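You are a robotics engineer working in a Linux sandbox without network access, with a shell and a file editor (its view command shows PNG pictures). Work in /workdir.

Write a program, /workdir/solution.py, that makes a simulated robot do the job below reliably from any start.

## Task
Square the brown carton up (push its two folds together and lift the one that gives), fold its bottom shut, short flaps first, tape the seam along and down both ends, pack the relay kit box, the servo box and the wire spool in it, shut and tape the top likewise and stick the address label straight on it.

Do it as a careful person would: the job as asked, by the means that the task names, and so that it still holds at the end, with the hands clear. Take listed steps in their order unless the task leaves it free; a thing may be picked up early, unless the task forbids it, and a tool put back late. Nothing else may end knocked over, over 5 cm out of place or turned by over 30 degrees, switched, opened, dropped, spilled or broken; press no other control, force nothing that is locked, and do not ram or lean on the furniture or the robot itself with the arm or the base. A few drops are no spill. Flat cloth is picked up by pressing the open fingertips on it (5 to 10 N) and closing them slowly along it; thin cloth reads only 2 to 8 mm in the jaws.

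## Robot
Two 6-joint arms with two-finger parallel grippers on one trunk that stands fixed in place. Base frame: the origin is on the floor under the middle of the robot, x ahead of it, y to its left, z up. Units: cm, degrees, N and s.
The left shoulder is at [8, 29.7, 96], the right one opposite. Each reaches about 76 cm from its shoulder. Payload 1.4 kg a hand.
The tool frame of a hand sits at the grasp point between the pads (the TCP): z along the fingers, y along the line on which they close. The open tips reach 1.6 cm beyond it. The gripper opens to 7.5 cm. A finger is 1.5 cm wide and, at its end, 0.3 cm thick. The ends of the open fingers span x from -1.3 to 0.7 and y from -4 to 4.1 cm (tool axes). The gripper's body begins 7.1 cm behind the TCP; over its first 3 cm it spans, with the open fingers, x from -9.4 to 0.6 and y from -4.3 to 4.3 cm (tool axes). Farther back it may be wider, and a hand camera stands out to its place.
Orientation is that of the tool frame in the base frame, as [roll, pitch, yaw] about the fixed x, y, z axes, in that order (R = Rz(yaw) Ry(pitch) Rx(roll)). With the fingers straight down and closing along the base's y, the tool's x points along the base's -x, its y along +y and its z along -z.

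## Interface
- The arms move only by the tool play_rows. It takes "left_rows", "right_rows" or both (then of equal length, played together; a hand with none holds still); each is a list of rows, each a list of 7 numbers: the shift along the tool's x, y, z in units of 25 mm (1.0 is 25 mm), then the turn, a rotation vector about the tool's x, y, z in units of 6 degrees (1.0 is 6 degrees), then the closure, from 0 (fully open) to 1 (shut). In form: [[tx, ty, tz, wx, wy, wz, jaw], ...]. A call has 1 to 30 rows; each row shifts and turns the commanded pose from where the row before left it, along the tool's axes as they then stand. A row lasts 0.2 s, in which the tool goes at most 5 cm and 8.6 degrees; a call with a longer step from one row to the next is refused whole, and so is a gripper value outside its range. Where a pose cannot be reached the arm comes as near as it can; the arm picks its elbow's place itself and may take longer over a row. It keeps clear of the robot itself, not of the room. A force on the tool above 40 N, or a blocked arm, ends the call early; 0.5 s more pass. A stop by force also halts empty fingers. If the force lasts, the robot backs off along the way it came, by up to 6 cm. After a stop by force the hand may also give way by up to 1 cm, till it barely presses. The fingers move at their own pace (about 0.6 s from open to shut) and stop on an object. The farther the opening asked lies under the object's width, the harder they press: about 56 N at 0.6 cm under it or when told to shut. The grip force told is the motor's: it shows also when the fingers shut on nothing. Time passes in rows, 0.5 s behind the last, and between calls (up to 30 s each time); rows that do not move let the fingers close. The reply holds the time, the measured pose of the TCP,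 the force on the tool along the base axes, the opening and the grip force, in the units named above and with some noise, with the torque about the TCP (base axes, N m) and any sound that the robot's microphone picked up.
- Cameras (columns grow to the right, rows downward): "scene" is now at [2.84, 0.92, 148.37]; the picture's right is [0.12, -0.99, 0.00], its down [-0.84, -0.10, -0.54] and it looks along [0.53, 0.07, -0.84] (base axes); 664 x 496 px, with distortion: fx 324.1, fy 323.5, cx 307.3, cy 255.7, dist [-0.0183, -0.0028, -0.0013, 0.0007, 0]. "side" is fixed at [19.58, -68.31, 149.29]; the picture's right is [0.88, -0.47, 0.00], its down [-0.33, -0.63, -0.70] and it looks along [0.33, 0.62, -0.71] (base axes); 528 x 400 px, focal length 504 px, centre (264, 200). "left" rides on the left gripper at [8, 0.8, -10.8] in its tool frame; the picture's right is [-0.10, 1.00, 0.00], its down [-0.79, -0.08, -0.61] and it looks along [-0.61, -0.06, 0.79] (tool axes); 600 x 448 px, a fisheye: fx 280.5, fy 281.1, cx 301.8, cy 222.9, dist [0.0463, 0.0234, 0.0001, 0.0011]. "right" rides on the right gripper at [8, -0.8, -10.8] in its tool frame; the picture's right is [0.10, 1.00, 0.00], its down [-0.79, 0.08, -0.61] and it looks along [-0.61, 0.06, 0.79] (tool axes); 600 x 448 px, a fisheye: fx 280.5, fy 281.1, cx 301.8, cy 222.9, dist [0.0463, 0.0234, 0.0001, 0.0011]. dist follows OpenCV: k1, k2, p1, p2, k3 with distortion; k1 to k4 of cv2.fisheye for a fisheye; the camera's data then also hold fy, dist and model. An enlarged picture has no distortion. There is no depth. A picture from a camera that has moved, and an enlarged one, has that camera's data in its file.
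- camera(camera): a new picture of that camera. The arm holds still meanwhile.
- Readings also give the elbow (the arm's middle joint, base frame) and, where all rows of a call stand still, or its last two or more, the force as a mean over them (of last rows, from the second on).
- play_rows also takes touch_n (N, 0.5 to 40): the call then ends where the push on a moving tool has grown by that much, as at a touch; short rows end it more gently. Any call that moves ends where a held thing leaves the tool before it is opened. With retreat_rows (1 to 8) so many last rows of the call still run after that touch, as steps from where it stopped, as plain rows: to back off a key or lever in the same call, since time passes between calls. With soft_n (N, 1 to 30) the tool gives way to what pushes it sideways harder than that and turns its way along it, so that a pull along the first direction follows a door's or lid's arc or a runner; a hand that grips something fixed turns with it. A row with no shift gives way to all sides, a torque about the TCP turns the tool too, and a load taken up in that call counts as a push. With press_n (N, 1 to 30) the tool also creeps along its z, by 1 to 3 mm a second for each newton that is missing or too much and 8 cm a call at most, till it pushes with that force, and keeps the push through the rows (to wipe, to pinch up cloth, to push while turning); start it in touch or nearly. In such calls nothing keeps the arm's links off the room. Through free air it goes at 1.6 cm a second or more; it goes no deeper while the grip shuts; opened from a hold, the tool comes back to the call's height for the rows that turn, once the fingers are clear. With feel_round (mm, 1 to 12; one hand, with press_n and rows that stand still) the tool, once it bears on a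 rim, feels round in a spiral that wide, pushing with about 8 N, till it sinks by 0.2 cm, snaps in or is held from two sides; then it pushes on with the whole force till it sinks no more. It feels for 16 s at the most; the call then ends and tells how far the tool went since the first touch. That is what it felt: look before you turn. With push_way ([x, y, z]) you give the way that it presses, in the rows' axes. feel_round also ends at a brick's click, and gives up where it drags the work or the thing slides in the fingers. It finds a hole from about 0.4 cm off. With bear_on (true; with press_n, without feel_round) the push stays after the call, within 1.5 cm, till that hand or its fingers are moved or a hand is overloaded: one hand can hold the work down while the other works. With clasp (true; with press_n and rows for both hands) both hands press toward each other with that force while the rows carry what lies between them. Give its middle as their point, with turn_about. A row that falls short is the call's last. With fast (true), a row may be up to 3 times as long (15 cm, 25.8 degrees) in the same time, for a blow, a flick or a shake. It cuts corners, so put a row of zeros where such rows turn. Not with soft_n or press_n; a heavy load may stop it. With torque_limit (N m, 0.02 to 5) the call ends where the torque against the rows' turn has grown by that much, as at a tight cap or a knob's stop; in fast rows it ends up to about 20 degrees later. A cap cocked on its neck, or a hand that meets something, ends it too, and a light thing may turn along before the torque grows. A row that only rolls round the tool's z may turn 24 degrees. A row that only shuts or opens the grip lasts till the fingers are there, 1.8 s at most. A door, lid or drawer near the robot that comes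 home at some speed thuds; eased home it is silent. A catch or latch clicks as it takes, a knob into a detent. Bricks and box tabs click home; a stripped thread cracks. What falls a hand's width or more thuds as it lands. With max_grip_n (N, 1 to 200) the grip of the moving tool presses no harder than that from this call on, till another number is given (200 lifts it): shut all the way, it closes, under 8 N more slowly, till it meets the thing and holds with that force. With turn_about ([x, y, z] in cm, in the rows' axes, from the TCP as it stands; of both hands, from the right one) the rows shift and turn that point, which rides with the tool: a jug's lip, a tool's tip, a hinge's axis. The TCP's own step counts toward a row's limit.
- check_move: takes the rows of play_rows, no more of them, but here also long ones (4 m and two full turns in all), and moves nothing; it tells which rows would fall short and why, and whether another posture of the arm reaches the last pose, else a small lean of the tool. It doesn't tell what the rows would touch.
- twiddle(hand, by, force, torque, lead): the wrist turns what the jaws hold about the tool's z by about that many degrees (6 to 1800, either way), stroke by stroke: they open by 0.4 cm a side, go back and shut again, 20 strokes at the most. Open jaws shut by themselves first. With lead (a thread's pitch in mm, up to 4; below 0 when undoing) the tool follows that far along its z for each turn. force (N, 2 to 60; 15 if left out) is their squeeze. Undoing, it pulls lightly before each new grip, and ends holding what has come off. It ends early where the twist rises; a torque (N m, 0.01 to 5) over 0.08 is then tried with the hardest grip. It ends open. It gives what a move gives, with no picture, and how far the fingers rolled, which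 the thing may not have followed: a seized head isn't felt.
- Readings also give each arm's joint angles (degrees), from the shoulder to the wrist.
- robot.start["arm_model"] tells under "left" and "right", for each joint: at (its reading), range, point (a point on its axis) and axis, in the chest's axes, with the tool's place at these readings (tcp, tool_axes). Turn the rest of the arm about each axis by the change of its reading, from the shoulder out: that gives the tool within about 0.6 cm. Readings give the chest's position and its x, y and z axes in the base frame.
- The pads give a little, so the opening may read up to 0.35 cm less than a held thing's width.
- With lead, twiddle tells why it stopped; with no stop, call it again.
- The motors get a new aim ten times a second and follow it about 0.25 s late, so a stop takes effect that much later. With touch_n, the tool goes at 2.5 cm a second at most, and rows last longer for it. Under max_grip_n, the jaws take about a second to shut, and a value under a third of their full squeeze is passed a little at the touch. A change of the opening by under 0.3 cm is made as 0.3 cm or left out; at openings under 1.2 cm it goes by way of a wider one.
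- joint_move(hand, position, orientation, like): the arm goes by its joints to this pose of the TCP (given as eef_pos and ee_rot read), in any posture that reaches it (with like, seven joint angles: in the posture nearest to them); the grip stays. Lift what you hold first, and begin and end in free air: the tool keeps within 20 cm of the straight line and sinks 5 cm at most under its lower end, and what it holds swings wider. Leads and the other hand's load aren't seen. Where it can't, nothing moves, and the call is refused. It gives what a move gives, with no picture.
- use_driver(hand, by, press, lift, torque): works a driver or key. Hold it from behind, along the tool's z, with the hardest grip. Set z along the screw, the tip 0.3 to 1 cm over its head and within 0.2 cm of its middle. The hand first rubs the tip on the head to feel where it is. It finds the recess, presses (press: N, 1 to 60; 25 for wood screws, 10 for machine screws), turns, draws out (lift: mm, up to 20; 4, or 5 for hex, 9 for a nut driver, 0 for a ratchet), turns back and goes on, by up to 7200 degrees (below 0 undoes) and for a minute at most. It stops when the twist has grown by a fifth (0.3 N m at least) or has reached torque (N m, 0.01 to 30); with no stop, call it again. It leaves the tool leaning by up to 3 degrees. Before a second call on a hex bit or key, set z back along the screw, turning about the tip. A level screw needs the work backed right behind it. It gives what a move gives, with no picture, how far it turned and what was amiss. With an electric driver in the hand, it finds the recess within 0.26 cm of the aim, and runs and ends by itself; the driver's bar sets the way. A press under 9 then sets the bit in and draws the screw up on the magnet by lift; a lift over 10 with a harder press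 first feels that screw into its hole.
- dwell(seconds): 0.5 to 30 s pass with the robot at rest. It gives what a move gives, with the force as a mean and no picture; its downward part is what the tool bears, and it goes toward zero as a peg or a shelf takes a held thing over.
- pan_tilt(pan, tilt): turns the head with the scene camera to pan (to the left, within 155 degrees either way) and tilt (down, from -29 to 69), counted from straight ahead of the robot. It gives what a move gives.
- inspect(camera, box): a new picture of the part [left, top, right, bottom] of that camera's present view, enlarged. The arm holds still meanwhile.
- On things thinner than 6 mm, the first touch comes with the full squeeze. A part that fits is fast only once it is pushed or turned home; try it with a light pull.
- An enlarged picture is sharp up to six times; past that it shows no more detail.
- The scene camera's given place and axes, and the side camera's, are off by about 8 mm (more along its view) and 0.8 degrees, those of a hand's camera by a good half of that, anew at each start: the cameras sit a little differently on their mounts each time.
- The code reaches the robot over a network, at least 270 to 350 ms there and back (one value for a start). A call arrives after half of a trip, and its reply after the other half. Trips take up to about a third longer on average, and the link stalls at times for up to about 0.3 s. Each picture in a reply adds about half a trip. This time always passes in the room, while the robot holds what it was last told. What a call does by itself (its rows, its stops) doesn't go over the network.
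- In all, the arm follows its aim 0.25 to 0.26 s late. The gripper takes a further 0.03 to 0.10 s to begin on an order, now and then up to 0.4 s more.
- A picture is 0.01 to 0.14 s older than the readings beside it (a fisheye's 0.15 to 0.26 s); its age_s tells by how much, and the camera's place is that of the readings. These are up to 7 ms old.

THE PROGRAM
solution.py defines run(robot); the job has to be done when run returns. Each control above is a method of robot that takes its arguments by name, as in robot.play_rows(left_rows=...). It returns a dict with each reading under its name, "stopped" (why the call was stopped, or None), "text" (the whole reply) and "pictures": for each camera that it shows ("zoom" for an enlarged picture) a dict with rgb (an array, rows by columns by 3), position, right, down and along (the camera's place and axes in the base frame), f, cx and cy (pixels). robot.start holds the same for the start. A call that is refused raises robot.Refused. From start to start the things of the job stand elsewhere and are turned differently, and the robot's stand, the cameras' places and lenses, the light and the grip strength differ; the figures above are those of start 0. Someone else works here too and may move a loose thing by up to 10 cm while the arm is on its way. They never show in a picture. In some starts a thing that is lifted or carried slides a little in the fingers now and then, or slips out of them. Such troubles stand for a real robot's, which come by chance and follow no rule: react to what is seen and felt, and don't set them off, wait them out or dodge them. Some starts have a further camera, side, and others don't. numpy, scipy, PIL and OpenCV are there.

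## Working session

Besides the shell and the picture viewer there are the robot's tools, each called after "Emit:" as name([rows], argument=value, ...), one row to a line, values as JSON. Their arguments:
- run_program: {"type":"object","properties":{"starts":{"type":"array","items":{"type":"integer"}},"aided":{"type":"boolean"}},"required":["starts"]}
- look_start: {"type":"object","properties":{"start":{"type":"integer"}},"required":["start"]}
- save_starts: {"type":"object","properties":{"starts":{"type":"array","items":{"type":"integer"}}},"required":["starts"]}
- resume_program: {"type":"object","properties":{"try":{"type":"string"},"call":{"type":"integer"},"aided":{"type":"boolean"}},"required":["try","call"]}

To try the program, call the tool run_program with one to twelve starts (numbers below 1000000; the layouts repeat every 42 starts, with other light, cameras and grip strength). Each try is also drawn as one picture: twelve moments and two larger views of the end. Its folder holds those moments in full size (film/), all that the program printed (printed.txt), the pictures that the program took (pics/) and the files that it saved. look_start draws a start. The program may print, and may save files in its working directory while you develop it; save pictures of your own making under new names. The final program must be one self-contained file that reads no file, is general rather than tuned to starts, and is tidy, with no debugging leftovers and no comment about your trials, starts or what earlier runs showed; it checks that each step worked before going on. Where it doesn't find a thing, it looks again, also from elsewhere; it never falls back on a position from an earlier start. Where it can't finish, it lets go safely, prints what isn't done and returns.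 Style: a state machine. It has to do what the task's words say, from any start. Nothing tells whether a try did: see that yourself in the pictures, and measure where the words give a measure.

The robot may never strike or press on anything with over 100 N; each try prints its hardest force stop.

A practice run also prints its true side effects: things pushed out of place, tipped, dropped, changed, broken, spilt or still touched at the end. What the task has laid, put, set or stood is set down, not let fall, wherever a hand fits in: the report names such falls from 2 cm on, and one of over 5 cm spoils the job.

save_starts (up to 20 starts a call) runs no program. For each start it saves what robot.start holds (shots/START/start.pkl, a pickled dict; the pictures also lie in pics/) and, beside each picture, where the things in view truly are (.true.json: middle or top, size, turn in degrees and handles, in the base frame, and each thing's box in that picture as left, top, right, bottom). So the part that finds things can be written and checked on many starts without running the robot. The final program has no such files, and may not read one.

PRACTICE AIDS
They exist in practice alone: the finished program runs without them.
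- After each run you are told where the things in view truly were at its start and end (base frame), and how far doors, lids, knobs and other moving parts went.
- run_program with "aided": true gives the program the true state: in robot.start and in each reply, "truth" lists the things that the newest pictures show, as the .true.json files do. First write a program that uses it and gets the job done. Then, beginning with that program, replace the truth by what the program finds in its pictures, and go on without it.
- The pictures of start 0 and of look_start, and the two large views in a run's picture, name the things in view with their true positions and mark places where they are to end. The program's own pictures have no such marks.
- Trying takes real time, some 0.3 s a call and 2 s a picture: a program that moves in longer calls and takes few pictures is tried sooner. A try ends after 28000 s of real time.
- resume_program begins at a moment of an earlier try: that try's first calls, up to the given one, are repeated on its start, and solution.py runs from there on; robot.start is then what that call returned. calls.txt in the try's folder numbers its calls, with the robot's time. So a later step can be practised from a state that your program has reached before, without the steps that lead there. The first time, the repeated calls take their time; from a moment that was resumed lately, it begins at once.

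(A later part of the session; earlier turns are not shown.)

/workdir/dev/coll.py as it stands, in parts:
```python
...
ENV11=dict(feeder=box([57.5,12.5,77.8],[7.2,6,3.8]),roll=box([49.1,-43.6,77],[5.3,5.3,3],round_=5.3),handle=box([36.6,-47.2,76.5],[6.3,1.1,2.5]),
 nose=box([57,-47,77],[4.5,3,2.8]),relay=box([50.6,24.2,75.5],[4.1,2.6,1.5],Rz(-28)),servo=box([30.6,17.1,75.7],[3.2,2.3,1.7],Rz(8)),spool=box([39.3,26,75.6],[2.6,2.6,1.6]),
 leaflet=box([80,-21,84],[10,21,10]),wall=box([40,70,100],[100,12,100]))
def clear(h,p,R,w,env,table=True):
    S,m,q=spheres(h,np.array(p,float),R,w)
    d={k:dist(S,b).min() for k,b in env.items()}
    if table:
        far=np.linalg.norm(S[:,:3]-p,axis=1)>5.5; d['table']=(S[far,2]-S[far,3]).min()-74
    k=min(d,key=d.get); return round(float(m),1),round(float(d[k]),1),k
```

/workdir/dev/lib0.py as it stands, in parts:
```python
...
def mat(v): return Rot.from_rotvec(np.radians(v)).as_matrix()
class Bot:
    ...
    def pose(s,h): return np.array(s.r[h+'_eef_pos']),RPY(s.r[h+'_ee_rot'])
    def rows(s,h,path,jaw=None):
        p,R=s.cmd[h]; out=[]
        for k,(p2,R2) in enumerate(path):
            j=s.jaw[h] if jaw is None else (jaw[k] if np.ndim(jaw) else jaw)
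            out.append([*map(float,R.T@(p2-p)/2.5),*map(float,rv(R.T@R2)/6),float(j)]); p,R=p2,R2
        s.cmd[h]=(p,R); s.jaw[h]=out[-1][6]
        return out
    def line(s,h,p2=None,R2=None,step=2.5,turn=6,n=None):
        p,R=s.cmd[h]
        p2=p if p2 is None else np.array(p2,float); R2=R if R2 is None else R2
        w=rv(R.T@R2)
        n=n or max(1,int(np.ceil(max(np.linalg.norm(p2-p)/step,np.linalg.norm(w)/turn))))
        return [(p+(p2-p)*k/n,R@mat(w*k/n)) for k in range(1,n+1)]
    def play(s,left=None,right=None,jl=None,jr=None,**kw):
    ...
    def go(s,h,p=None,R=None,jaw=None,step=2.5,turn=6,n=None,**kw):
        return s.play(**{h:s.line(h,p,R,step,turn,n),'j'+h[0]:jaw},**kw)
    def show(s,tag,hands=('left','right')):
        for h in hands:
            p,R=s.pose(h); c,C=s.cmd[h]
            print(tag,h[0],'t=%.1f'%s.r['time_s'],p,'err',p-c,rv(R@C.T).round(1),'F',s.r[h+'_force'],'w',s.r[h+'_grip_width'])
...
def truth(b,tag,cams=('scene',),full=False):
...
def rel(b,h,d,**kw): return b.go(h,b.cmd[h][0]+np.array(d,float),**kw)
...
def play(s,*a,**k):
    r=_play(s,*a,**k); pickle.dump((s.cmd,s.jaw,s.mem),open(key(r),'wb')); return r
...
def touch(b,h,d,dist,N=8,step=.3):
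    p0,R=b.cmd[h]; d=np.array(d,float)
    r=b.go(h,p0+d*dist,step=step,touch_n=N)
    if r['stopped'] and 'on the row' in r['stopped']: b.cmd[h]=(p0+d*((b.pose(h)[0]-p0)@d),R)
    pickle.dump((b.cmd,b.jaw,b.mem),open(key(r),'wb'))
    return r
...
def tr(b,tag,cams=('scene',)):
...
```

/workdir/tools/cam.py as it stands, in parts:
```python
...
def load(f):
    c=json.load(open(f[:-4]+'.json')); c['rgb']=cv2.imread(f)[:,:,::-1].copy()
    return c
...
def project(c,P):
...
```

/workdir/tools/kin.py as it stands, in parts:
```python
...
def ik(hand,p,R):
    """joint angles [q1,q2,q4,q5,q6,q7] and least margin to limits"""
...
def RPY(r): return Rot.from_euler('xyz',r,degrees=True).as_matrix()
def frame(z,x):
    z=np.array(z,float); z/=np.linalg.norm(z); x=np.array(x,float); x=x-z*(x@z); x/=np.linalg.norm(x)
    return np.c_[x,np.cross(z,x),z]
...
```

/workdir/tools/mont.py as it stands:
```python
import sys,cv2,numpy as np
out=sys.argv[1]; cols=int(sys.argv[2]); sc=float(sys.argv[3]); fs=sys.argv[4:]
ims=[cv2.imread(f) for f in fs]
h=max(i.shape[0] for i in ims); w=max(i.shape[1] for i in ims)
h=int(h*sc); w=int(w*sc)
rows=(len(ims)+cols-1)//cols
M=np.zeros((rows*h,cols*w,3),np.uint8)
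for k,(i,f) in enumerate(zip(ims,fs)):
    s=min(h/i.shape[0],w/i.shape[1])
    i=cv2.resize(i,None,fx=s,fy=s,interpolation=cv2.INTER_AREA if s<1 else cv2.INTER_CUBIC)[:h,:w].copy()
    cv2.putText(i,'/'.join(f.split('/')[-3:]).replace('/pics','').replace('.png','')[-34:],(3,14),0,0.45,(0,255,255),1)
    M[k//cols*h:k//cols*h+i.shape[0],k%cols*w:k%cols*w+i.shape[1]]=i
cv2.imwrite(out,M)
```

Emit:
resume_program(try="runs/018_start11", call=23, aided=true)

```text
start 11: the program ran to its end; ended at 73 s after 30 calls; force stops 0; side effects: none; picture: runs/019_start11/film.png
truly, at the start (base frame, cm): brown carton middle [44.5, -8.5, 74.2], turned -90.0 degrees; relay kit box middle [50.6, 24.2, 75.5], turned -28.0 degrees; brown carton inside top [40.0, -8.5, 81.8], turned -90.0 degrees; servo box middle [30.6, 17.1, 75.7], turned 8.0 degrees; wire spool middle [39.3, 26.0, 75.6], turned 77.0 degrees; address label middle [55.5, 12.5, 81.5], turned -90.0 degrees; brown carton left bottom flap middle [36.0, -5.5, 74.8], turned to 0.0 degrees (shut 90.0, open 0.0); brown carton front bottom flap middle [35.6, -8.5, 74.2], turned to 0.0 degrees (shut 90.0, open 0.0); brown carton left wall middle [44.5, -5.5, 74.8], turned to 2.0 degrees (shut 90.0, open 0.0); brown carton back bottom flap middle [35.6, -23.5, 75.1], turned to 0.0 degrees (shut 90.0, open 0.0); brown carton right bottom flap middle [36.0, -26.5, 74.4], turned to -0.0 degrees (shut 90.0, open 0.0); brown carton back wall middle [44.5, -23.5, 75.1], turned to 178.0 degrees (shut 90.0, open 0.0); brown carton left top flap middle [53.0, -5.5, 74.8], turned to 0.0 degrees (shut 90.0, open 0.0); brown carton right wall middle [44.5, -26.5, 74.4], turned to 2.0 degrees (shut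 90.0, open 0.0); brown carton front top flap middle [53.4, -8.5, 74.2], turned to 0.0 degrees (shut 90.0, open 0.0); label feeder middle [58.1, 12.5, 77.7], turned -90.0 degrees
truly, at the end (base frame, cm): brown carton middle [45.2, -6.7, 74.2], turned -93.0 degrees; relay kit box middle [50.6, 24.2, 75.5], turned -28.0 degrees; brown carton inside top [40.7, -6.5, 81.8], turned -93.0 degrees; servo box middle [30.6, 17.1, 75.7], turned 8.0 degrees; wire spool middle [39.3, 26.0, 75.6], turned 77.0 degrees; address label middle [55.5, 12.5, 81.5], turned -90.0 degrees; brown carton left wall middle [45.6, 0.2, 81.0], turned to 60.0 degrees (shut 90.0, open 0.0); brown carton left bottom flap middle [37.1, 0.6, 80.9], turned to 1.0 degrees (shut 90.0, open 0.0); brown carton right wall middle [44.4, -21.1, 80.8], turned to 60.0 degrees (shut 90.0, open 0.0); brown carton right bottom flap middle [35.9, -20.6, 80.8], turned to -0.0 degrees (shut 90.0, open 0.0); brown carton left top flap middle [54.1, -0.2, 81.0], turned to 0.0 degrees (shut 90.0, open 0.0); brown carton front bottom flap middle [36.3, -6.2, 74.2], turned to 0.0 degrees (shut 90.0, open 0.0); brown carton right top flap middle [52.9, -21.5, 80.8], turned to 0.1 degrees (shut 90.0, open 0.0); brown carton back wall middle [44.8, -14.2, 87.5], turned to 120.0 degrees (shut 90.0, open 0.0); brown carton back bottom flap middle [35.9, -13.7, 87.5], turned to 0.0 degrees (shut 90.0, open 0.0); brown carton front top flap middle [54.1, -7.2, 74.3], turned to 1.2 degrees (shut 90.0, open 0.0)
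truly, parts that move: brown carton left bottom flap turns from 90 (shut) to 0 (open) degrees: 0 at the start, 0 to 1 on the way, 1 at the end; brown carton front bottom flap turns from 90 (shut) to 0 (open) degrees: 0 at the start, 0 to 0 on the way, 0 at the end; brown carton left wall turns from 90 (shut) to 0 (open) degrees: 2 at the start, 2 to 117.9 on the way, 60 at the end; brown carton back bottom flap turns from 90 (shut) to 0 (open) degrees: 0 at the start, 0 to 0 on the way, 0 at the end; brown carton right bottom flap turns from 90 (shut) to 0 (open) degrees: -0 at the start, -0 to -0 on the way, -0 at the end; brown carton back wall turns from 90 (shut) to 0 (open) degrees: 178 at the start, 62.1 to 178 on the way, 120 at the end; brown carton left top flap turns from 90 (shut) to 0 (open) degrees: 0 at the start, 0 to 0 on the way, 0 at the end; brown carton right wall turns from 90 (shut) to 0 (open) degrees: 2 at the start, 2 to 117.9 on the way, 60 at the end
/workdir/dev/state/30.9_42.96_3.77_42.70_-31.31.pkl
6 [43.79  3.37 75.21] [-0.12  0.64  0.1 ] F [1.1, 8.4, 3.9] [-1.6, -11.5, -2.5] rw:6.5 lw:6.5 C [45.0, -6.3, 74.2] yaw -92.0 tilt 0
15 [43.8   3.44 75.16] [0.29 0.33 0.13] F [0.7, 7.5, 5.4] [1.1, -10.3, -3.5] rw:8.6 lw:8.6 C [45.1, -6.3, 74.8] yaw -91.0 tilt 3
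30 [43.82  3.49 75.15] [ 0.79 -0.54  0.24] F [1.0, 7.7, 2.5] [0.0, -9.9, -2.5] lw:10.2 rw:10.2 C [45.3, -6.2, 75.7] yaw -91.0 tilt 8
45 [43.83  3.49 75.13] [0.72 0.19 0.3 ] F [5.3, 4.6, 2.4] [0.9, -4.0, -3.6] lw:45.8 rw:45.8 C [45.2, -6.4, 74.3] yaw -91.0 tilt 1
60 [43.87  3.59 75.1 ] [0.91 0.72 0.49] F [-3.1, 3.8, 5.9] [0.7, -3.9, -3.2] lw:63.9 rw:63.9 C [45.3, -6.4, 74.3] yaw -90.0 tilt 1
75 [43.84  3.56 75.09] [0.76 0.82 0.45] F [2.3, 3.2, 3.8] [-0.5, -3.1, -3.4] lw:79.5 rw:79.5 C [45.2, -6.5, 74.3] yaw -91.0 tilt 1
90 [43.86  3.59 75.09] [0.76 0.55 0.66] F [2.0, 3.8, 4.8] [-5.3, -4.5, -2.3] lw:92.5 rw:92.5 C [45.1, -6.6, 74.6] yaw -92.0 tilt 2
100 [43.86  3.58 75.1 ] [ 0.84 -0.25  0.54] F [-2.8, 6.1, 4.9] [-4.7, -6.3, -1.6] lw:106.7 rw:106.7 lbf:1.0 C [44.8, -8.3, 74.8] yaw -92.0 tilt 3
110 [43.87  3.61 75.08] [-0.07 -1.81 -0.  ] F [-1.9, 6.1, 3.3] [-5.9, -12.4, -1.1] lw:117.9 rw:117.9 lbf:1.0 C [44.5, -9.5, 74.8] yaw -95.0 tilt 3
back 95 lw:95.0 lbf:1.0 rw:95.0 C [45.2, -7.0, 74.2] yaw -93.0 tilt 0
back 85 lw:84.5 lbf:1.0 rw:84.5 C [45.2, -6.7, 74.2] yaw -93.0 tilt 0
back 75 lw:74.8 rw:74.8 lbf:1.0 C [45.2, -6.7, 74.2] yaw -93.0 tilt 0
back 60 lw:60.0 rw:60.0 lbf:1.0 C [45.2, -6.7, 74.2] yaw -93.0 tilt 0
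back 45 lw:60.0 lbf:1.0 rw:60.0 ftf:1.2 C [45.2, -6.7, 74.2] yaw -93.0 tilt 0
later lw:60.0 lbf:1.0 rw:60.0 ftf:1.2 C [45.2, -6.7, 74.2] yaw -93.0 tilt 0
```

```bash
cd /workdir
tail -5 runs/019_start11/calls.txt
cat > solution.py <<'E'
import sys; sys.path.insert(0,'/workdir/dev')
from lib0 import *
from coll import *
TIP=np.array([0,0,1.6])
def face(d,tip,tilt,lean=30):
    R=mat([d*tilt,0,0])@mat([0,-lean,0])@frame([0,0,-1],[-1,0,0]); return np.array(tip)-R@TIP,R
def aim(tip,yaw,pitch,roll=0):
    R=mat([0,0,yaw])@mat([0,pitch-90,0])@frame([0,0,-1],[1,0,0])@mat([0,0,roll]); return np.array(tip)-R@TIP,R
def aim(tip,yaw,pitch,roll=0):
    R=mat([0,0,yaw])@mat([0,pitch-90,0])@frame([0,0,-1],[-1,0,0])@mat([0,0,180+roll]); return np.array(tip)-R@TIP,R
def aim(tip,yaw,pitch,roll=0):
    R=mat([0,0,yaw])@mat([0,pitch-90,0])@RPY([180,0,180])@mat([0,0,roll]); return np.array(tip)-R@TIP,R
def run(robot):
    b=Bot(robot)
    def tp(h): return b.pose(h)[0]+b.pose(h)[1]@TIP
    rel(b,'left',[0,1,3]); b.go('left',*aim([27,4,82],-30,45,90))
    b.go('left',*aim([30,-5,78],-30,45,90)); b.go('left',*aim([35,-6.5,76],-30,45,90))
    touch(b,'left',[0,0,-1],3,8); b.show('pin',['left'])
    b.go('right',*face(1,[36,-34,88],8,20))
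    rel(b,'left',[-8,-6,0],step=1); T=tr(b,'dragged')
    rel(b,'left',[0,0,-.6]); b.show('pin',['left'])
    c=T['brown carton']['centre']; B=np.array([c[0],c[1]-10.5,74.3])
    def arc(t): return B+15.5*np.array([0,-np.cos(np.radians(t)),np.sin(np.radians(t))])+[0,0,-1.2]
    b.go('right',*face(1,arc(60)+[0,-2,0],8,20))
    for t in (70,90,105,120):
        b.go('right',*face(1,arc(t),8,20),step=1); tr(b,'%d %s'%(t,b.r['right_force']))
    for t in (135,150,160):
        b.go('right',*face(1,B+14*np.array([0,-np.cos(np.radians(t)),np.sin(np.radians(t))])+[0,-.4,0],8,20),step=1); tr(b,'%d %s'%(t,b.r['right_force']))
        if b.r['stopped']: break
    b.go('right',*face(1,arc(60)+[0,-2,3],8,20),step=1.5); tr(b,'free')
if __name__=='__main__':
    print(aim([0,0,0],0,45)[1],RPY([180,0,180]))
    for p in ([27,4,82],[35,-6.5,74.4],[27,-12.5,74.4]): print(clear('left',*aim(p,-30,45,90),0,ENV11),clear('left',*aim(p,-30,45,-90),0,ENV11))
E
python3 solution.py
```

```text
49 59.5 s camera
50 61.1 s play_rows
51 61.6 s camera
52 72.6 s dwell
53 73.0 s camera
[[-0.71 -0.    0.71]
 [ 0.    1.    0.  ]
 [-0.71  0.   -0.71]] [[-1.  0.  0.]
 [ 0.  1.  0.]
 [ 0.  0. -1.]]
(23.9, 10.0, 'table') (11.5, 7.6, 'servo')
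(54.4, 2.4, 'table') (11.6, 2.4, 'table')
(55.7, 2.4, 'table') (-2.3, 2.4, 'table')
```

Emit:
resume_program(try="runs/019_start11", call=50, aided=true)

```text
start 11: the program ran to its end; ended at 99 s after 24 calls; force stops 1, the hardest at 47 N; side effects: none; picture: runs/020_start11/film.png
truly, at the start (base frame, cm): brown carton middle [44.5, -8.5, 74.2], turned -90.0 degrees; relay kit box middle [50.6, 24.2, 75.5], turned -28.0 degrees; brown carton inside top [40.0, -8.5, 81.8], turned -90.0 degrees; servo box middle [30.6, 17.1, 75.7], turned 8.0 degrees; wire spool middle [39.3, 26.0, 75.6], turned 77.0 degrees; address label middle [55.5, 12.5, 81.5], turned -90.0 degrees; brown carton left bottom flap middle [36.0, -5.5, 74.8], turned to 0.0 degrees (shut 90.0, open 0.0); brown carton front bottom flap middle [35.6, -8.5, 74.2], turned to 0.0 degrees (shut 90.0, open 0.0); brown carton left wall middle [44.5, -5.5, 74.8], turned to 2.0 degrees (shut 90.0, open 0.0); brown carton back bottom flap middle [35.6, -23.5, 75.1], turned to 0.0 degrees (shut 90.0, open 0.0); brown carton right bottom flap middle [36.0, -26.5, 74.4], turned to -0.0 degrees (shut 90.0, open 0.0); brown carton back wall middle [44.5, -23.5, 75.1], turned to 178.0 degrees (shut 90.0, open 0.0); brown carton left top flap middle [53.0, -5.5, 74.8], turned to 0.0 degrees (shut 90.0, open 0.0); brown carton right wall middle [44.5, -26.5, 74.4], turned to 2.0 degrees (shut 90.0, open 0.0); brown carton front top flap middle [53.4, -8.5, 74.2], turned to 0.0 degrees (shut 90.0, open 0.0); label feeder middle [58.1, 12.5, 77.7], turned -90.0 degrees
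truly, at the end (base frame, cm): brown carton middle [42.5, -8.0, 74.2], turned -105.0 degrees; relay kit box middle [50.6, 24.2, 75.5], turned -28.0 degrees; brown carton inside top [38.2, -6.8, 81.8], turned -105.0 degrees; servo box middle [30.6, 17.1, 75.7], turned 8.0 degrees; address label middle [55.5, 12.5, 81.5], turned -90.0 degrees; brown carton front bottom flap middle [33.9, -5.7, 74.2], turned to 0.6 degrees (shut 90.0, open 0.0); brown carton left bottom flap middle [37.1, 4.3, 81.9], turned to 0.9 degrees (shut 90.0, open 0.0); brown carton right top flap middle [47.8, -20.8, 81.8], turned to 0.1 degrees (shut 90.0, open 0.0); brown carton right wall middle [39.6, -18.5, 81.9], turned to 88.2 degrees (shut 90.0, open 0.0); brown carton back bottom flap middle [33.8, -6.1, 89.5], turned to 0.0 degrees (shut 90.0, open 0.0); brown carton left wall middle [45.3, 2.0, 81.9], turned to 88.2 degrees (shut 90.0, open 0.0); brown carton back top flap middle [50.9, -10.8, 89.6], turned to -1.2 degrees (shut 90.0, open 0.0); brown carton right bottom flap middle [31.4, -16.3, 81.8], turned to -0.0 degrees (shut 90.0, open 0.0); brown carton back wall middle [42.4, -8.5, 89.5], turned to 91.8 degrees (shut 90.0, open 0.0); red tape gun middle [45.9, -45.1, 76.9], turned 2.0 degrees; brown carton left top flap middle [53.5, -0.3, 81.9], turned to 1.2 degrees (shut 90.0, open 0.0)
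truly, parts that move: brown carton left bottom flap turns from 90 (shut) to 0 (open) degrees: 0 at the start, 0 to 1 on the way, 0.9 at the end; brown carton front bottom flap turns from 90 (shut) to 0 (open) degrees: 0 at the start, 0 to 0.6 on the way, 0.6 at the end; brown carton left wall turns from 90 (shut) to 0 (open) degrees: 2 at the start, 2 to 135 on the way, 88.2 at the end; brown carton back bottom flap turns from 90 (shut) to 0 (open) degrees: 0 at the start, 0 to 0 on the way, 0 at the end; brown carton right bottom flap turns from 90 (shut) to 0 (open) degrees: -0 at the start, -0 to -0 on the way, -0 at the end; brown carton back wall turns from 90 (shut) to 0 (open) degrees: 178 at the start, 45 to 178 on the way, 91.8 at the end; brown carton left top flap turns from 90 (shut) to 0 (open) degrees: 0 at the start, 0 to 9 on the way, 1.2 at the end; brown carton right wall turns from 90 (shut) to 0 (open) degrees: 2 at the start, 2 to 135 on the way, 88.2 at the end
NO SAVED STATE
pin l t=73.5 [31.1   3.63 77.54] err [-2.92  9.56  3.41] [-3.5  5.   5. ] F [1.1, 2.0, 3.5] w 0.0
dragged lbf:1.0 lw:60.0 rw:60.0 C [45.2, -6.7, 74.2] yaw -93.0 tilt 0
pin l t=78.9 [27.72  0.3  77.93] err [ 1.7  12.23  4.4 ] [-4.1  5.1  4.1] F [-0.5, 4.8, 2.9] w 0.0
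70 [-1.5, -1.9, -3.6] rw:61.9 lbf:1.0 lw:61.9 C [45.3, -4.5, 74.2] yaw -93.0 tilt 0
90 [-6.8, -3.0, -0.7] rw:80.6 lbf:0.9 lw:80.6 ltf:0.5 C [45.2, -3.9, 74.2] yaw -93.0 tilt 0
105 [-7.0, -5.5, -0.7] rw:95.9 lbf:0.9 lw:95.9 ltf:2.6 C [44.9, -4.3, 74.2] yaw -96.0 tilt 0
120 [-7.5, -6.6, 1.2] rw:123.7 fbf:0.4 lbf:0.9 lw:123.7 ltf:3.6 C [43.6, -6.4, 74.7] yaw -100.0 tilt 3
135 [-8.6, -9.6, 16.1] rw:135.0 fbf:0.6 btf:-2.1 lbf:0.9 lw:135.0 ltf:5.2 C [42.4, -6.5, 75.0] yaw -105.0 tilt 5
STOP stopped in row 4 (right hand): the force on the tool passed its limit at 47 N (the reading
150 [-1.1, -0.8, 14.0] rw:135.0 fbf:0.6 btf:-4.9 lbf:0.9 lw:135.0 ltf:9.0 C [42.4, -6.5, 74.9] yaw -105.0 tilt 4
free fbf:0.6 lbf:0.9 rw:88.2 lw:88.2 btf:-1.2 ltf:1.2 C [42.5, -8.0, 74.2] yaw -105.0 tilt 0
```

```bash
cd /workdir
ls runs/020_start11/film runs/020_start11/pics | head -40; python3 tools/mont.py view/m.png 2 0.9 runs/020_start11/pics/*scene*.png 2>&1 | tail -1; python3 - <<'E'
import pickle
s=pickle.load(open('/workdir/shots/11/start.pkl','rb'))
print(s.keys()); print(s['arm_model']['left'] if 'arm_model' in s else '')
E
```

```text
runs/020_start11/film:
00_29s.png
01_42s.png
02_47s.png
03_59s.png
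04_68s.png
05_78s.png
06_83s.png
07_86s.png
08_88s.png
09_93s.png
10_95s.png
11_99s.png

runs/020_start11/pics:
073_scene.json
073_scene.png
078_scene.json
078_scene.png
080_scene.json
080_scene.png
082_scene.json
082_scene.png
084_scene.json
084_scene.png
086_scene.json
086_scene.png
088_scene.json
088_scene.png
090_scene.json
090_scene.png
dict_keys(['stopped', 'text', 'time_s', 'left_eef_pos', 'left_ee_rot', 'left_force', 'left_torque', 'left_grip_width', 'left_grip_force', 'left_joint angles', 'left_elbow', 'right_eef_pos', 'right_ee_rot', 'right_force', 'right_torque', 'right_grip_width', 'right_grip_force', 'right_joint angles', 'right_elbow', 'chest position', 'chest axes', 'head pan, tilt', 'pictures', 'arm_model'])
{'at': [18.36, 16.57, 0.0, 91.04, 72.0, 90.42, 17.78], 'range': [[-148.0, 173.0], [-88.0, 118.0], [0.0, 0.0], [2.0, 175.0], [-88.0, 88.0], [2.0, 178.0], [-118.0, 118.0]], 'point': [[6.0, 30.0, -4.09], [7.9, 29.37, 0.0], [7.9, 29.37, 0.0], [15.04, 27.0, 25.3], [38.93, 19.07, 23.61], [42.73, 17.81, 16.24], [39.01, 19.07, 12.68]], 'axis': [[0.0, 0.0, -1.0], [0.315, 0.9491, 0.0], [0.0, 0.0, 0.0], [0.315, 0.9491, 0.0], [0.315, 0.9491, 0.0], [0.9491, -0.315, 0.0068], [-0.0088, -0.0047, 1.0]], 'slides': [False, False, False, False, False, False, False], 'tcp': [34.72, 19.18, -0.46], 'tool_axes': [[-0.9999, 0.0101, -0.0087], [0.01, 0.9999, 0.0048], [0.0088, 0.0047, -1.0]]}
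```

```bash
cd /workdir; python3 tools/mont.py view/m.png 2 0.9 runs/020_start11/pics/073_scene.png runs/020_start11/pics/078_scene.png runs/020_start11/pics/086_scene.png runs/020_start11/pics/090_scene.png
```

```text
(no output)
```

View /workdir/view/m.png

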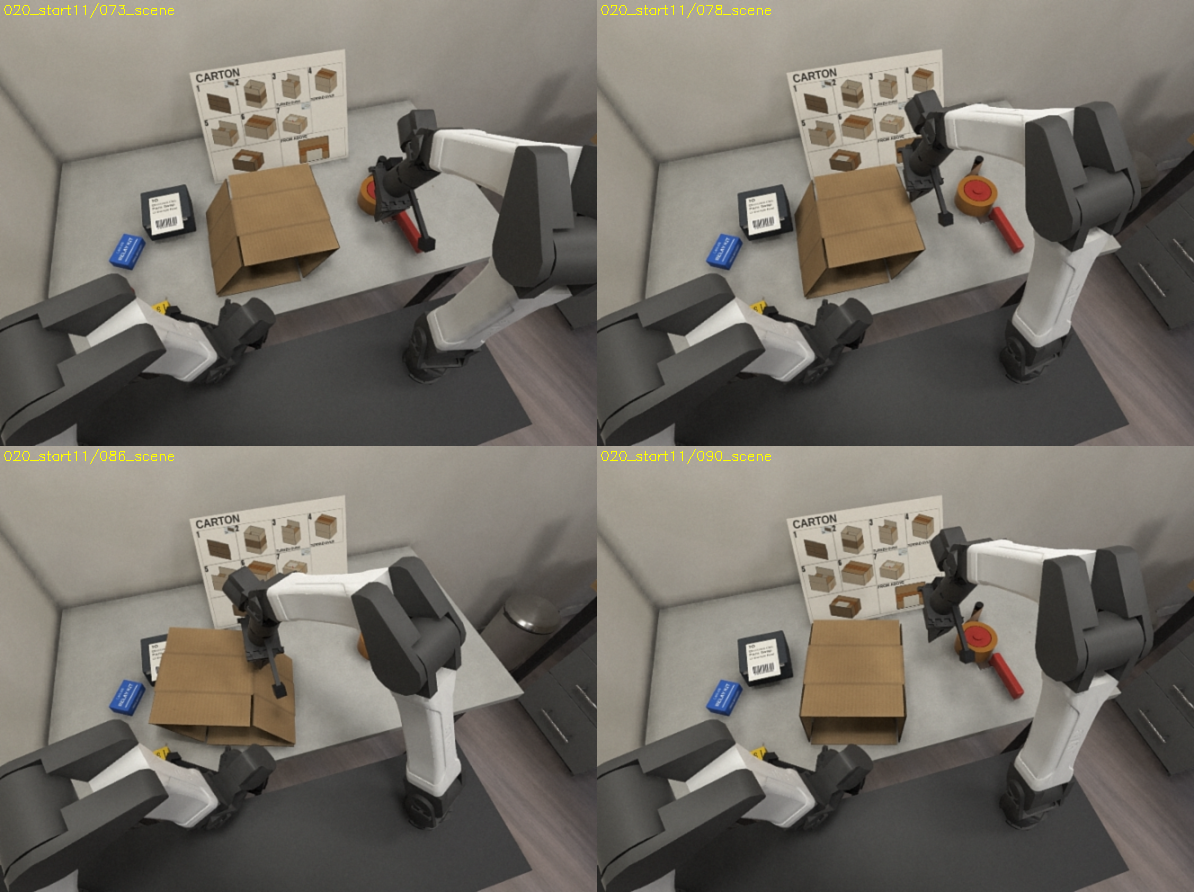

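```bash
cd /workdir; cat >> dev/lib0.py <<'E'
TIP=np.array([0,0,1.6])
def aimR(yaw,pitch,roll=0): return mat([0,0,yaw])@mat([0,pitch-90,0])@RPY([180,0,180])@mat([0,0,roll])
def aim(tip,yaw,pitch,roll=0):
    R=aimR(yaw,pitch,roll); return np.array(tip)-R@TIP,R
def tp(b,h): return b.pose(h)[0]+b.pose(h)[1]@TIP
def chk(b,h,p,R,n=1):
    c,j=dict(b.cmd),dict(b.jaw); rows=b.rows(h,b.line(h,p,R,n=n)); b.cmd,b.jaw=c,j
    return b.robot.check_move(**{h+'_rows':rows})
E
cat > solution.py <<'E'
import sys; sys.path.insert(0,'/workdir/dev')
from lib0 import *
from coll import *
def run(robot):
    b=Bot(robot)
    robot.pan_tilt(pan=-25,tilt=58)
    b.go('right',[40,-47.1,85],aimR(2,90),step=4)
    r=chk(b,'left',*aim([35,-6.5,76],-30,45,90)); print(r.keys(),r['text'][:700])
    r=chk(b,'left',*aim([35,-6.5,76],-30,45,0)); print(r['text'][:700])
    r=chk(b,'left',*aim([25,0,90],-30,45,0)); print(r['text'][:700])
    robot.camera(camera='right')
    b.go('right',[40,-47.1,76.6],step=1.5); b.go('right',jaw=1,n=5); b.show('grip',['right'])
    rel(b,'right',[0,0,6],step=1.5); b.go('right',n=4); b.show('lift',['right'])
    T=truth(b,'up',('scene',),full='red')
    b.go('right',[34,-22,100],step=2.5); b.go('right',n=4)
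    r=robot.camera(camera='scene'); t=[t for t in r['truth'] if 'gun' in t['name']][0]; print(t); l,t_,r_,b_=t['box']
    robot.inspect(camera='scene',box=[l-5,t_-5,r_+5,t_+75])
    b.go('right',[30,-14,102],aimR(90,0,-90)); b.go('right',n=4); b.show('rolled',['right'])
    r=robot.camera(camera='scene'); t=[t for t in r['truth'] if 'gun' in t['name']][0]; print(t); l,t_,r_,b_=t['box']
    robot.inspect(camera='scene',box=[l-25,t_-15,r_+25,t_+65])
    robot.camera(camera='side'); robot.camera(camera='right')
if __name__=='__main__':
    for r in (90,-90): print(aimR(90,0,r).T,ik('right',[30,-14,102],aimR(90,0,r)))
E
python3 solution.py
```

```text
[[-1.  0. -0.]
 [-0.  0.  1.]
 [ 0.  1. -0.]] (array([ -1.27,  33.08, 110.41, 126.51,   1.27, -90.  ]), np.float64(-38.510747265553974))
[[ 1. -0. -0.]
 [-0. -0. -1.]
 [ 0.  1. -0.]] (array([ -1.84,  18.64, 134.05, 117.31,   1.84,  90.  ]), np.float64(-29.31298348707726))
```

```bash
cd /workdir; sed -i 's/\[30,-14,102\],aimR(90,0,-90)/[27,-8,102],aimR(80,0,90)/; s/ik(.right.,\[30,-14,102\],aimR(90,0,r))/ik("right",[27,-8,102],aimR(80,0,r))/' solution.py; python3 solution.py | grep array
```

```text
 [ 0.  1. -0.]] (array([ 12.21,  -2.86, 160.46, -67.61,  22.21,  90.  ]), np.float64(14.535764672058633))
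 [ 0.  1. -0.]] (array([ 24.87, -28.83, 175.36, -56.53,  34.87, -90.  ]), np.float64(-0.3579109058112522))
```

Emit:
run_program(starts=[11], aided=true)

```text
start 11: the program crashed; ended at 21 s after 14 calls; force stops 0; side effects: post gun is still touched; picture: runs/021_start11/film.png
truly, at the start (base frame, cm): brown carton middle [44.5, -8.5, 74.2], turned -90.0 degrees; relay kit box middle [50.6, 24.2, 75.5], turned -28.0 degrees; brown carton inside top [40.0, -8.5, 81.8], turned -90.0 degrees; servo box middle [30.6, 17.1, 75.7], turned 8.0 degrees; wire spool middle [39.3, 26.0, 75.6], turned 77.0 degrees; address label middle [55.5, 12.5, 81.5], turned -90.0 degrees; brown carton left bottom flap middle [36.0, -5.5, 74.8], turned to 0.0 degrees (shut 90.0, open 0.0); brown carton front bottom flap middle [35.6, -8.5, 74.2], turned to 0.0 degrees (shut 90.0, open 0.0); brown carton left wall middle [44.5, -5.5, 74.8], turned to 2.0 degrees (shut 90.0, open 0.0); brown carton back bottom flap middle [35.6, -23.5, 75.1], turned to 0.0 degrees (shut 90.0, open 0.0); brown carton right bottom flap middle [36.0, -26.5, 74.4], turned to -0.0 degrees (shut 90.0, open 0.0); brown carton back wall middle [44.5, -23.5, 75.1], turned to 178.0 degrees (shut 90.0, open 0.0); brown carton left top flap middle [53.0, -5.5, 74.8], turned to 0.0 degrees (shut 90.0, open 0.0); brown carton right wall middle [44.5, -26.5, 74.4], turned to 2.0 degrees (shut 90.0, open 0.0); brown carton front top flap middle [53.4, -8.5, 74.2], turned to 0.0 degrees (shut 90.0, open 0.0); label feeder middle [58.1, 12.5, 77.7], turned -90.0 degrees
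truly, at the end (base frame, cm): brown carton middle [44.5, -8.5, 74.2], turned -90.0 degrees; relay kit box middle [50.6, 24.2, 75.5], turned -28.0 degrees; brown carton inside top [40.0, -8.5, 81.8], turned -90.0 degrees; servo box middle [30.6, 17.1, 75.7], turned 8.0 degrees; wire spool middle [39.3, 26.0, 75.6], turned 77.0 degrees; address label middle [55.5, 12.5, 81.5], turned -90.0 degrees; red tape gun middle [40.1, -20.4, 99.8], turned -1.0 degrees; brown carton back bottom flap middle [35.6, -23.5, 75.1], turned to 0.0 degrees (shut 90.0, open 0.0); brown carton right bottom flap middle [36.0, -26.5, 74.4], turned to -0.0 degrees (shut 90.0, open 0.0); brown carton back wall middle [44.5, -23.5, 75.1], turned to 178.0 degrees (shut 90.0, open 0.0); brown carton right wall middle [44.5, -26.5, 74.4], turned to 2.0 degrees (shut 90.0, open 0.0); brown carton front bottom flap middle [35.6, -8.5, 74.2], turned to 0.0 degrees (shut 90.0, open 0.0); brown carton left bottom flap middle [36.0, -5.5, 74.8], turned to 0.0 degrees (shut 90.0, open 0.0); label feeder middle [58.1, 12.5, 77.7], turned -90.0 degrees; brown carton back top flap middle [53.4, -23.5, 75.1], turned to 0.0 degrees (shut 90.0, open 0.0); brown carton left wall middle [44.5, -5.5, 74.8], turned to 2.0 degrees (shut 90.0, open 0.0)
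truly, parts that move: brown carton left bottom flap turns from 90 (shut) to 0 (open) degrees: 0 at the start, 0 to 0 on the way, 0 at the end; brown carton front bottom flap turns from 90 (shut) to 0 (open) degrees: 0 at the start, 0 to 0 on the way, 0 at the end; brown carton left wall turns from 90 (shut) to 0 (open) degrees: 2 at the start, 2 to 2 on the way, 2 at the end; brown carton back bottom flap turns from 90 (shut) to 0 (open) degrees: 0 at the start, 0 to 0 on the way, 0 at the end; brown carton right bottom flap turns from 90 (shut) to 0 (open) degrees: -0 at the start, -0 to -0 on the way, -0 at the end; brown carton back wall turns from 90 (shut) to 0 (open) degrees: 178 at the start, 178 to 178 on the way, 178 at the end; brown carton left top flap turns from 90 (shut) to 0 (open) degrees: 0 at the start, 0 to 0 on the way, 0 at the end; brown carton right wall turns from 90 (shut) to 0 (open) degrees: 2 at the start, 2 to 2 on the way, 2 at the end
dict_keys(['stopped', 'text', 'every row is in reach', 'truth', 'pictures']) every row is in reach
every row is in reach
every row is in reach
grip r t=11.1 [ 39.78 -47.    76.81] err [-0.22  0.1   0.21] [0.3 0.7 0.1] F [-6.9, 2.6, 3.2] w 2.17
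lift r t=14.4 [ 39.62 -47.05  82.11] err [-0.38  0.05 -0.49] [ 0.2  1.  -0. ] F [1.6, -0.7, -7.2] w 2.17
up t=14  rbf:-0 rw:2 bbf:0 bw:178 rtf:-0 btf:0 lbf:0 lw:2 C [44.5, -8.5, 74.2] yaw -90.0 tilt 0
     {'name': 'red tape gun', 'centre': [46.0, -45.2, 82.0], 'size': [30.7, 12.5, 5.8], 'yaw': -2.0, 'tilt': 1, 'foot_top_z': [78.9, 85.0], 'handles': [[36.6, -46.7, 82.1]]}
{'name': 'red tape gun', 'centre': [40.1, -20.4, 99.8], 'size': [30.7, 12.5, 5.8], 'yaw': -1.0, 'tilt': 1, 'foot_top_z': [96.7, 102.9], 'handles': [[30.7, -22.0, 99.8]]}
Traceback (most recent call last):
  File "solution.py", line 16, in run
    r=robot.camera(camera='scene'); t=[t for t in r['truth'] if 'gun' in t['name']][0]; print(t); l,t_,r_,b_=t['box']
                                                                                                             ~^^^^^^^
KeyError: 'box'
```

```bash
cd /workdir; cat runs/021_start11/calls.txt | tail -4; cat >> dev/lib0.py <<'E'
import cam as _cam
def zoom(b,c,P,rad):
    pic=b.robot.camera(camera=c)['pictures'][c]
    u=_cam.project(pic,np.array(P,float)); r=rad*pic['f']/np.linalg.norm(np.array(P)-pic['position']); Hh,W=pic['rgb'].shape[:2]
    bx=[max(0,u[0]-r),max(0,u[1]-r*.75),min(W,u[0]+r),min(Hh,u[1]+r*.75)]
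    return b.robot.inspect(camera=c,box=[int(v) for v in bx])
E
cat > solution.py <<'E'
import sys; sys.path.insert(0,'/workdir/dev')
from lib0 import *
from coll import *
def run(robot):
    b=Bot(robot)
    zoom(b,'scene',[50,-21,101],9)
    b.play(b.line('left',*aim([38,14,100],-50,20,0)),b.line('right',[27,-8,102],aimR(80,0,90))); b.go('right',n=4); b.show('rolled')
    T=truth(b,'r',('scene','side'),full='red')
    zoom(b,'scene',[44,-10,101],9); zoom(b,'side',[42,-10,101],11); robot.camera(camera='left')
    zoom(b,'left',[44,-10,101],9)
E
```

```text
11 14.7 s camera
12 18.4 s play_rows
13 20.1 s play_rows
14 20.4 s camera
```

Emit:
resume_program(try="runs/021_start11", call=13, aided=true)

```text
start 11: the program ran to its end; ended at 32 s after 13 calls; force stops 0; side effects: post gun is still touched; picture: runs/022_start11/film.png
truly, at the start (base frame, cm): brown carton middle [44.5, -8.5, 74.2], turned -90.0 degrees; relay kit box middle [50.6, 24.2, 75.5], turned -28.0 degrees; brown carton inside top [40.0, -8.5, 81.8], turned -90.0 degrees; servo box middle [30.6, 17.1, 75.7], turned 8.0 degrees; wire spool middle [39.3, 26.0, 75.6], turned 77.0 degrees; address label middle [55.5, 12.5, 81.5], turned -90.0 degrees; brown carton left bottom flap middle [36.0, -5.5, 74.8], turned to 0.0 degrees (shut 90.0, open 0.0); brown carton front bottom flap middle [35.6, -8.5, 74.2], turned to 0.0 degrees (shut 90.0, open 0.0); brown carton left wall middle [44.5, -5.5, 74.8], turned to 2.0 degrees (shut 90.0, open 0.0); brown carton back bottom flap middle [35.6, -23.5, 75.1], turned to 0.0 degrees (shut 90.0, open 0.0); brown carton right bottom flap middle [36.0, -26.5, 74.4], turned to -0.0 degrees (shut 90.0, open 0.0); brown carton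 back wall middle [44.5, -23.5, 75.1], turned to 178.0 degrees (shut 90.0, open 0.0); brown carton left top flap middle [53.0, -5.5, 74.8], turned to 0.0 degrees (shut 90.0, open 0.0); brown carton right wall middle [44.5, -26.5, 74.4], turned to 2.0 degrees (shut 90.0, open 0.0); brown carton front top flap middle [53.4, -8.5, 74.2], turned to 0.0 degrees (shut 90.0, open 0.0); label feeder middle [58.1, 12.5, 77.7], turned -90.0 degrees
truly, at the end (base frame, cm): brown carton middle [44.5, -8.5, 74.2], turned -90.0 degrees; relay kit box middle [50.6, 24.2, 75.5], turned -28.0 degrees; brown carton inside top [40.0, -8.5, 81.8], turned -90.0 degrees; servo box middle [30.6, 17.1, 75.7], turned 8.0 degrees; wire spool middle [39.3, 26.0, 75.6], turned 77.0 degrees; address label middle [55.5, 12.5, 81.5], turned -90.0 degrees; red tape gun middle [34.4, -9.5, 102.2], turned -14.0 degrees; brown carton left bottom flap middle [36.0, -5.5, 74.8], turned to 0.0 degrees (shut 90.0, open 0.0); brown carton front bottom flap middle [35.6, -8.5, 74.2], turned to 0.0 degrees (shut 90.0, open 0.0); label feeder middle [58.1, 12.5, 77.7], turned -90.0 degrees; brown carton left wall middle [44.5, -5.5, 74.8], turned to 2.0 degrees (shut 90.0, open 0.0); brown carton back bottom flap middle [35.6, -23.5, 75.1], turned to 0.0 degrees (shut 90.0, open 0.0); brown carton right bottom flap middle [36.0, -26.5, 74.4], turned to -0.0 degrees (shut 90.0, open 0.0); brown carton back wall middle [44.5, -23.5, 75.1], turned to 178.0 degrees (shut 90.0, open 0.0); brown carton left top flap middle [53.0, -5.5, 74.8], turned to 0.0 degrees (shut 90.0, open 0.0); brown carton right wall middle [44.5, -26.5, 74.4], turned to 2.0 degrees (shut 90.0, open 0.0)
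truly, parts that move: brown carton left bottom flap turns from 90 (shut) to 0 (open) degrees: 0 at the start, 0 to 0 on the way, 0 at the end; brown carton front bottom flap turns from 90 (shut) to 0 (open) degrees: 0 at the start, 0 to 0 on the way, 0 at the end; brown carton left wall turns from 90 (shut) to 0 (open) degrees: 2 at the start, 2 to 2 on the way, 2 at the end; brown carton back bottom flap turns from 90 (shut) to 0 (open) degrees: 0 at the start, 0 to 0 on the way, 0 at the end; brown carton right bottom flap turns from 90 (shut) to 0 (open) degrees: -0 at the start, -0 to -0 on the way, -0 at the end; brown carton back wall turns from 90 (shut) to 0 (open) degrees: 178 at the start, 178 to 178 on the way, 178 at the end; brown carton left top flap turns from 90 (shut) to 0 (open) degrees: 0 at the start, 0 to 0 on the way, 0 at the end; brown carton right wall turns from 90 (shut) to 0 (open) degrees: 2 at the start, 2 to 2 on the way, 2 at the end
NO SAVED STATE
rolled l t=27.2 [ 36.94  15.24 100.4 ] err [-0.09  0.09 -0.15] [0.1 0.8 0.8] F [1.9, -1.1, 2.6] w 7.49
rolled r t=27.2 [ 27.59  -7.88 101.34] err [ 0.59  0.12 -0.66] [-1.   3.8 -1.1] F [-0.3, -0.8, 1.1] w 2.17
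r t=27  lbf:0 fbf:0 lw:2 bbf:0 rbf:-0 bw:178 ltf:0 rw:2 C [44.5, -8.5, 74.2] yaw -90.0 tilt 0
     {'name': 'red tape gun', 'centre': [34.4, -9.5, 102.2], 'size': [30.7, 12.5, 5.8], 'yaw': -14.0, 'tilt': 88, 'foot_top_z': [93.9, 110.6], 'handles': [[25.2, -7.3, 101.7]]}
```

```bash
cd /workdir; ls runs/022_start11/pics/*.png; python3 tools/mont.py view/m.png 2 1 runs/022_start11/pics/*zoom*.png
```

```text
runs/022_start11/pics/018_scene.png
runs/022_start11/pics/019_zoom.png
runs/022_start11/pics/023_scene.png
runs/022_start11/pics/024_side.png
runs/022_start11/pics/025_scene.png
runs/022_start11/pics/026_zoom.png
runs/022_start11/pics/027_side.png
runs/022_start11/pics/028_zoom.png
runs/022_start11/pics/029_left.png
runs/022_start11/pics/030_left.png
runs/022_start11/pics/031_zoom.png
```

View /workdir/view/m.png

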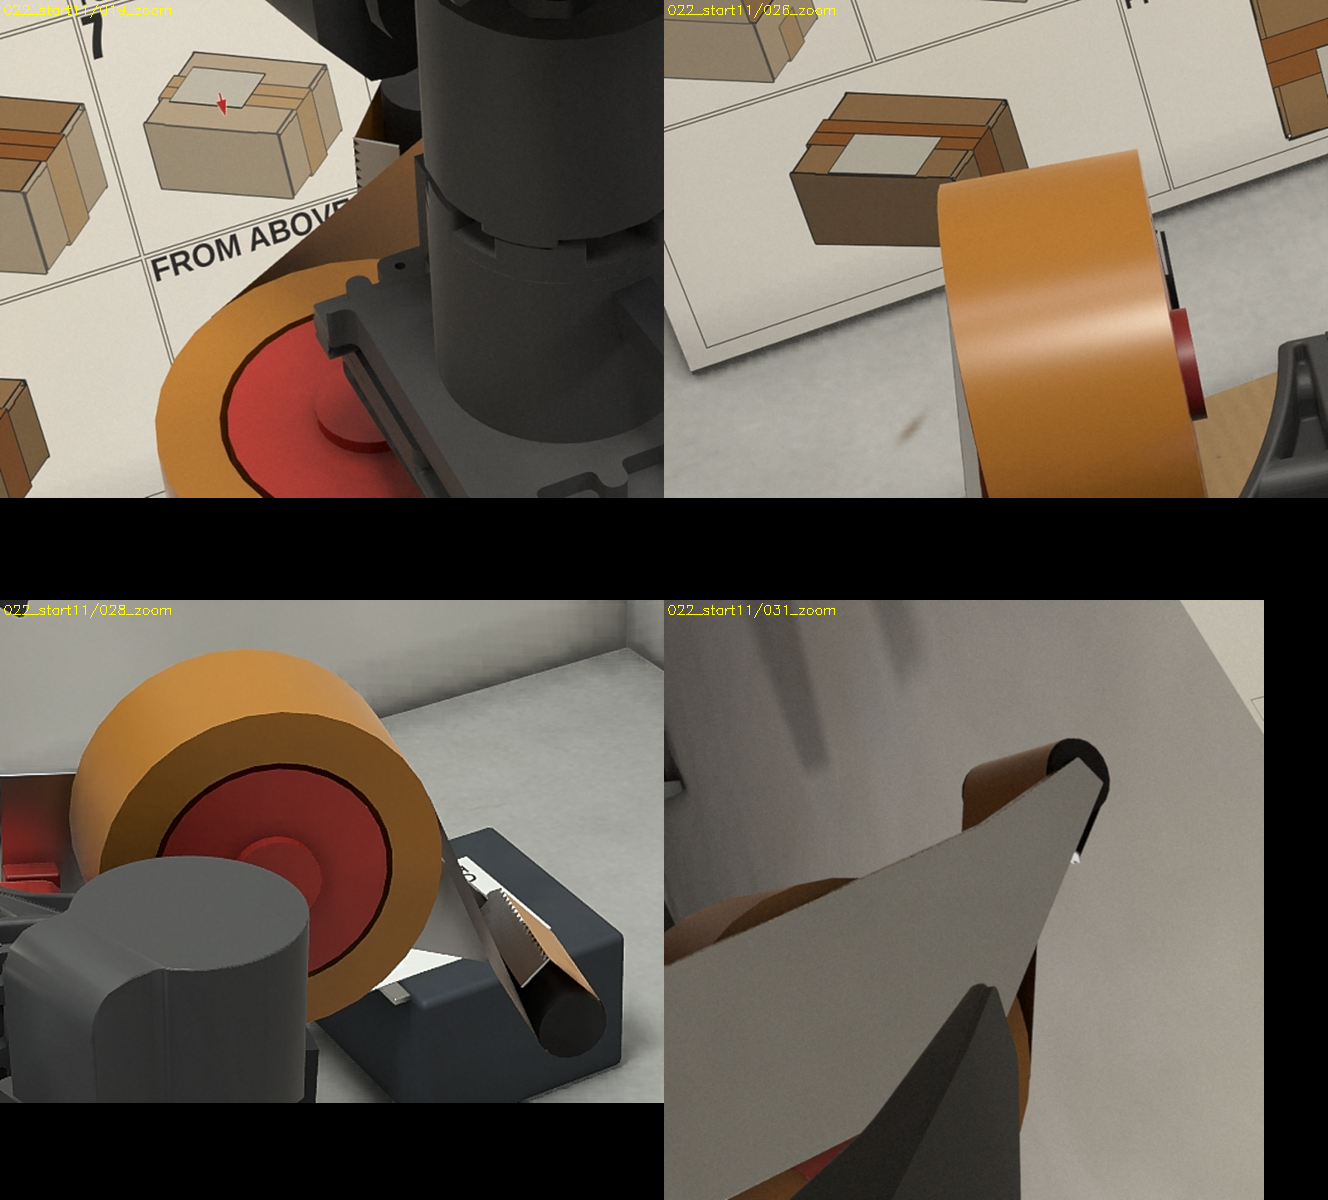

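```bash
cd /workdir
cat >> dev/lib0.py <<'E'
def gunR(psi,e): return mat([0,0,psi])@mat([0,e,0])@np.array([[-1,0,0],[0,0,1],[0,1,0.]]).T
ROLLER=np.array([-20.45,-2.2,0])
def gun(roller,psi,e):
    R=gunR(psi,e); return np.array(roller)-R@ROLLER,R
E
python3 - <<'E'
import sys; sys.path.insert(0,'/workdir/dev')
from lib0 import *
for psi in (0,-20,-40):
  for e in (45,80,150):
    print(psi,e,[ (ik('right',*gun([x,y,76.2],psi,e))[1]).__round__(0) for x,y in ((54,-12),(46,-8),(38,-4))],ik('right',*gun([46,-8,76.2],psi,e))[0])
E
```

```text
0 45 [np.float64(-17.0), np.float64(-17.0), np.float64(-27.0)] [ 10.08  46.32 142.47 -98.78  10.08 135.  ]
0 80 [np.float64(-52.0), np.float64(-52.0), np.float64(-52.0)] [  7.77  44.84 121.21 -76.05   7.77 170.  ]
0 150 [np.float64(-20.0), np.float64(-2.0), np.float64(-2.0)] [   5.58   85.11   57.81  -52.92    5.58 -120.  ]
-20 45 [np.float64(-17.0), np.float64(-19.0), np.float64(-33.0)] [  21.17   46.17  151.04 -107.21   41.17  135.  ]
-20 80 [np.float64(-52.0), np.float64(-52.0), np.float64(-52.0)] [ 11.05  39.79 135.31 -85.1   31.05 170.  ]
-20 150 [np.float64(-2.0), np.float64(-2.0), np.float64(-2.0)] [   1.47   73.51   87.33  -70.84   21.47 -120.  ]
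-40 45 [np.float64(-17.0), np.float64(-20.0), np.float64(-27.0)] [  35.5    46.2   151.35 -107.55   75.5   135.  ]
-40 80 [np.float64(-52.0), np.float64(-52.0), np.float64(-52.0)] [ 18.52  36.99 145.05 -92.04  58.52 170.  ]
-40 150 [np.float64(-2.0), np.float64(-2.0), np.float64(-16.0)] [  -0.53   66.56  110.66  -87.22   39.47 -120.  ]
```

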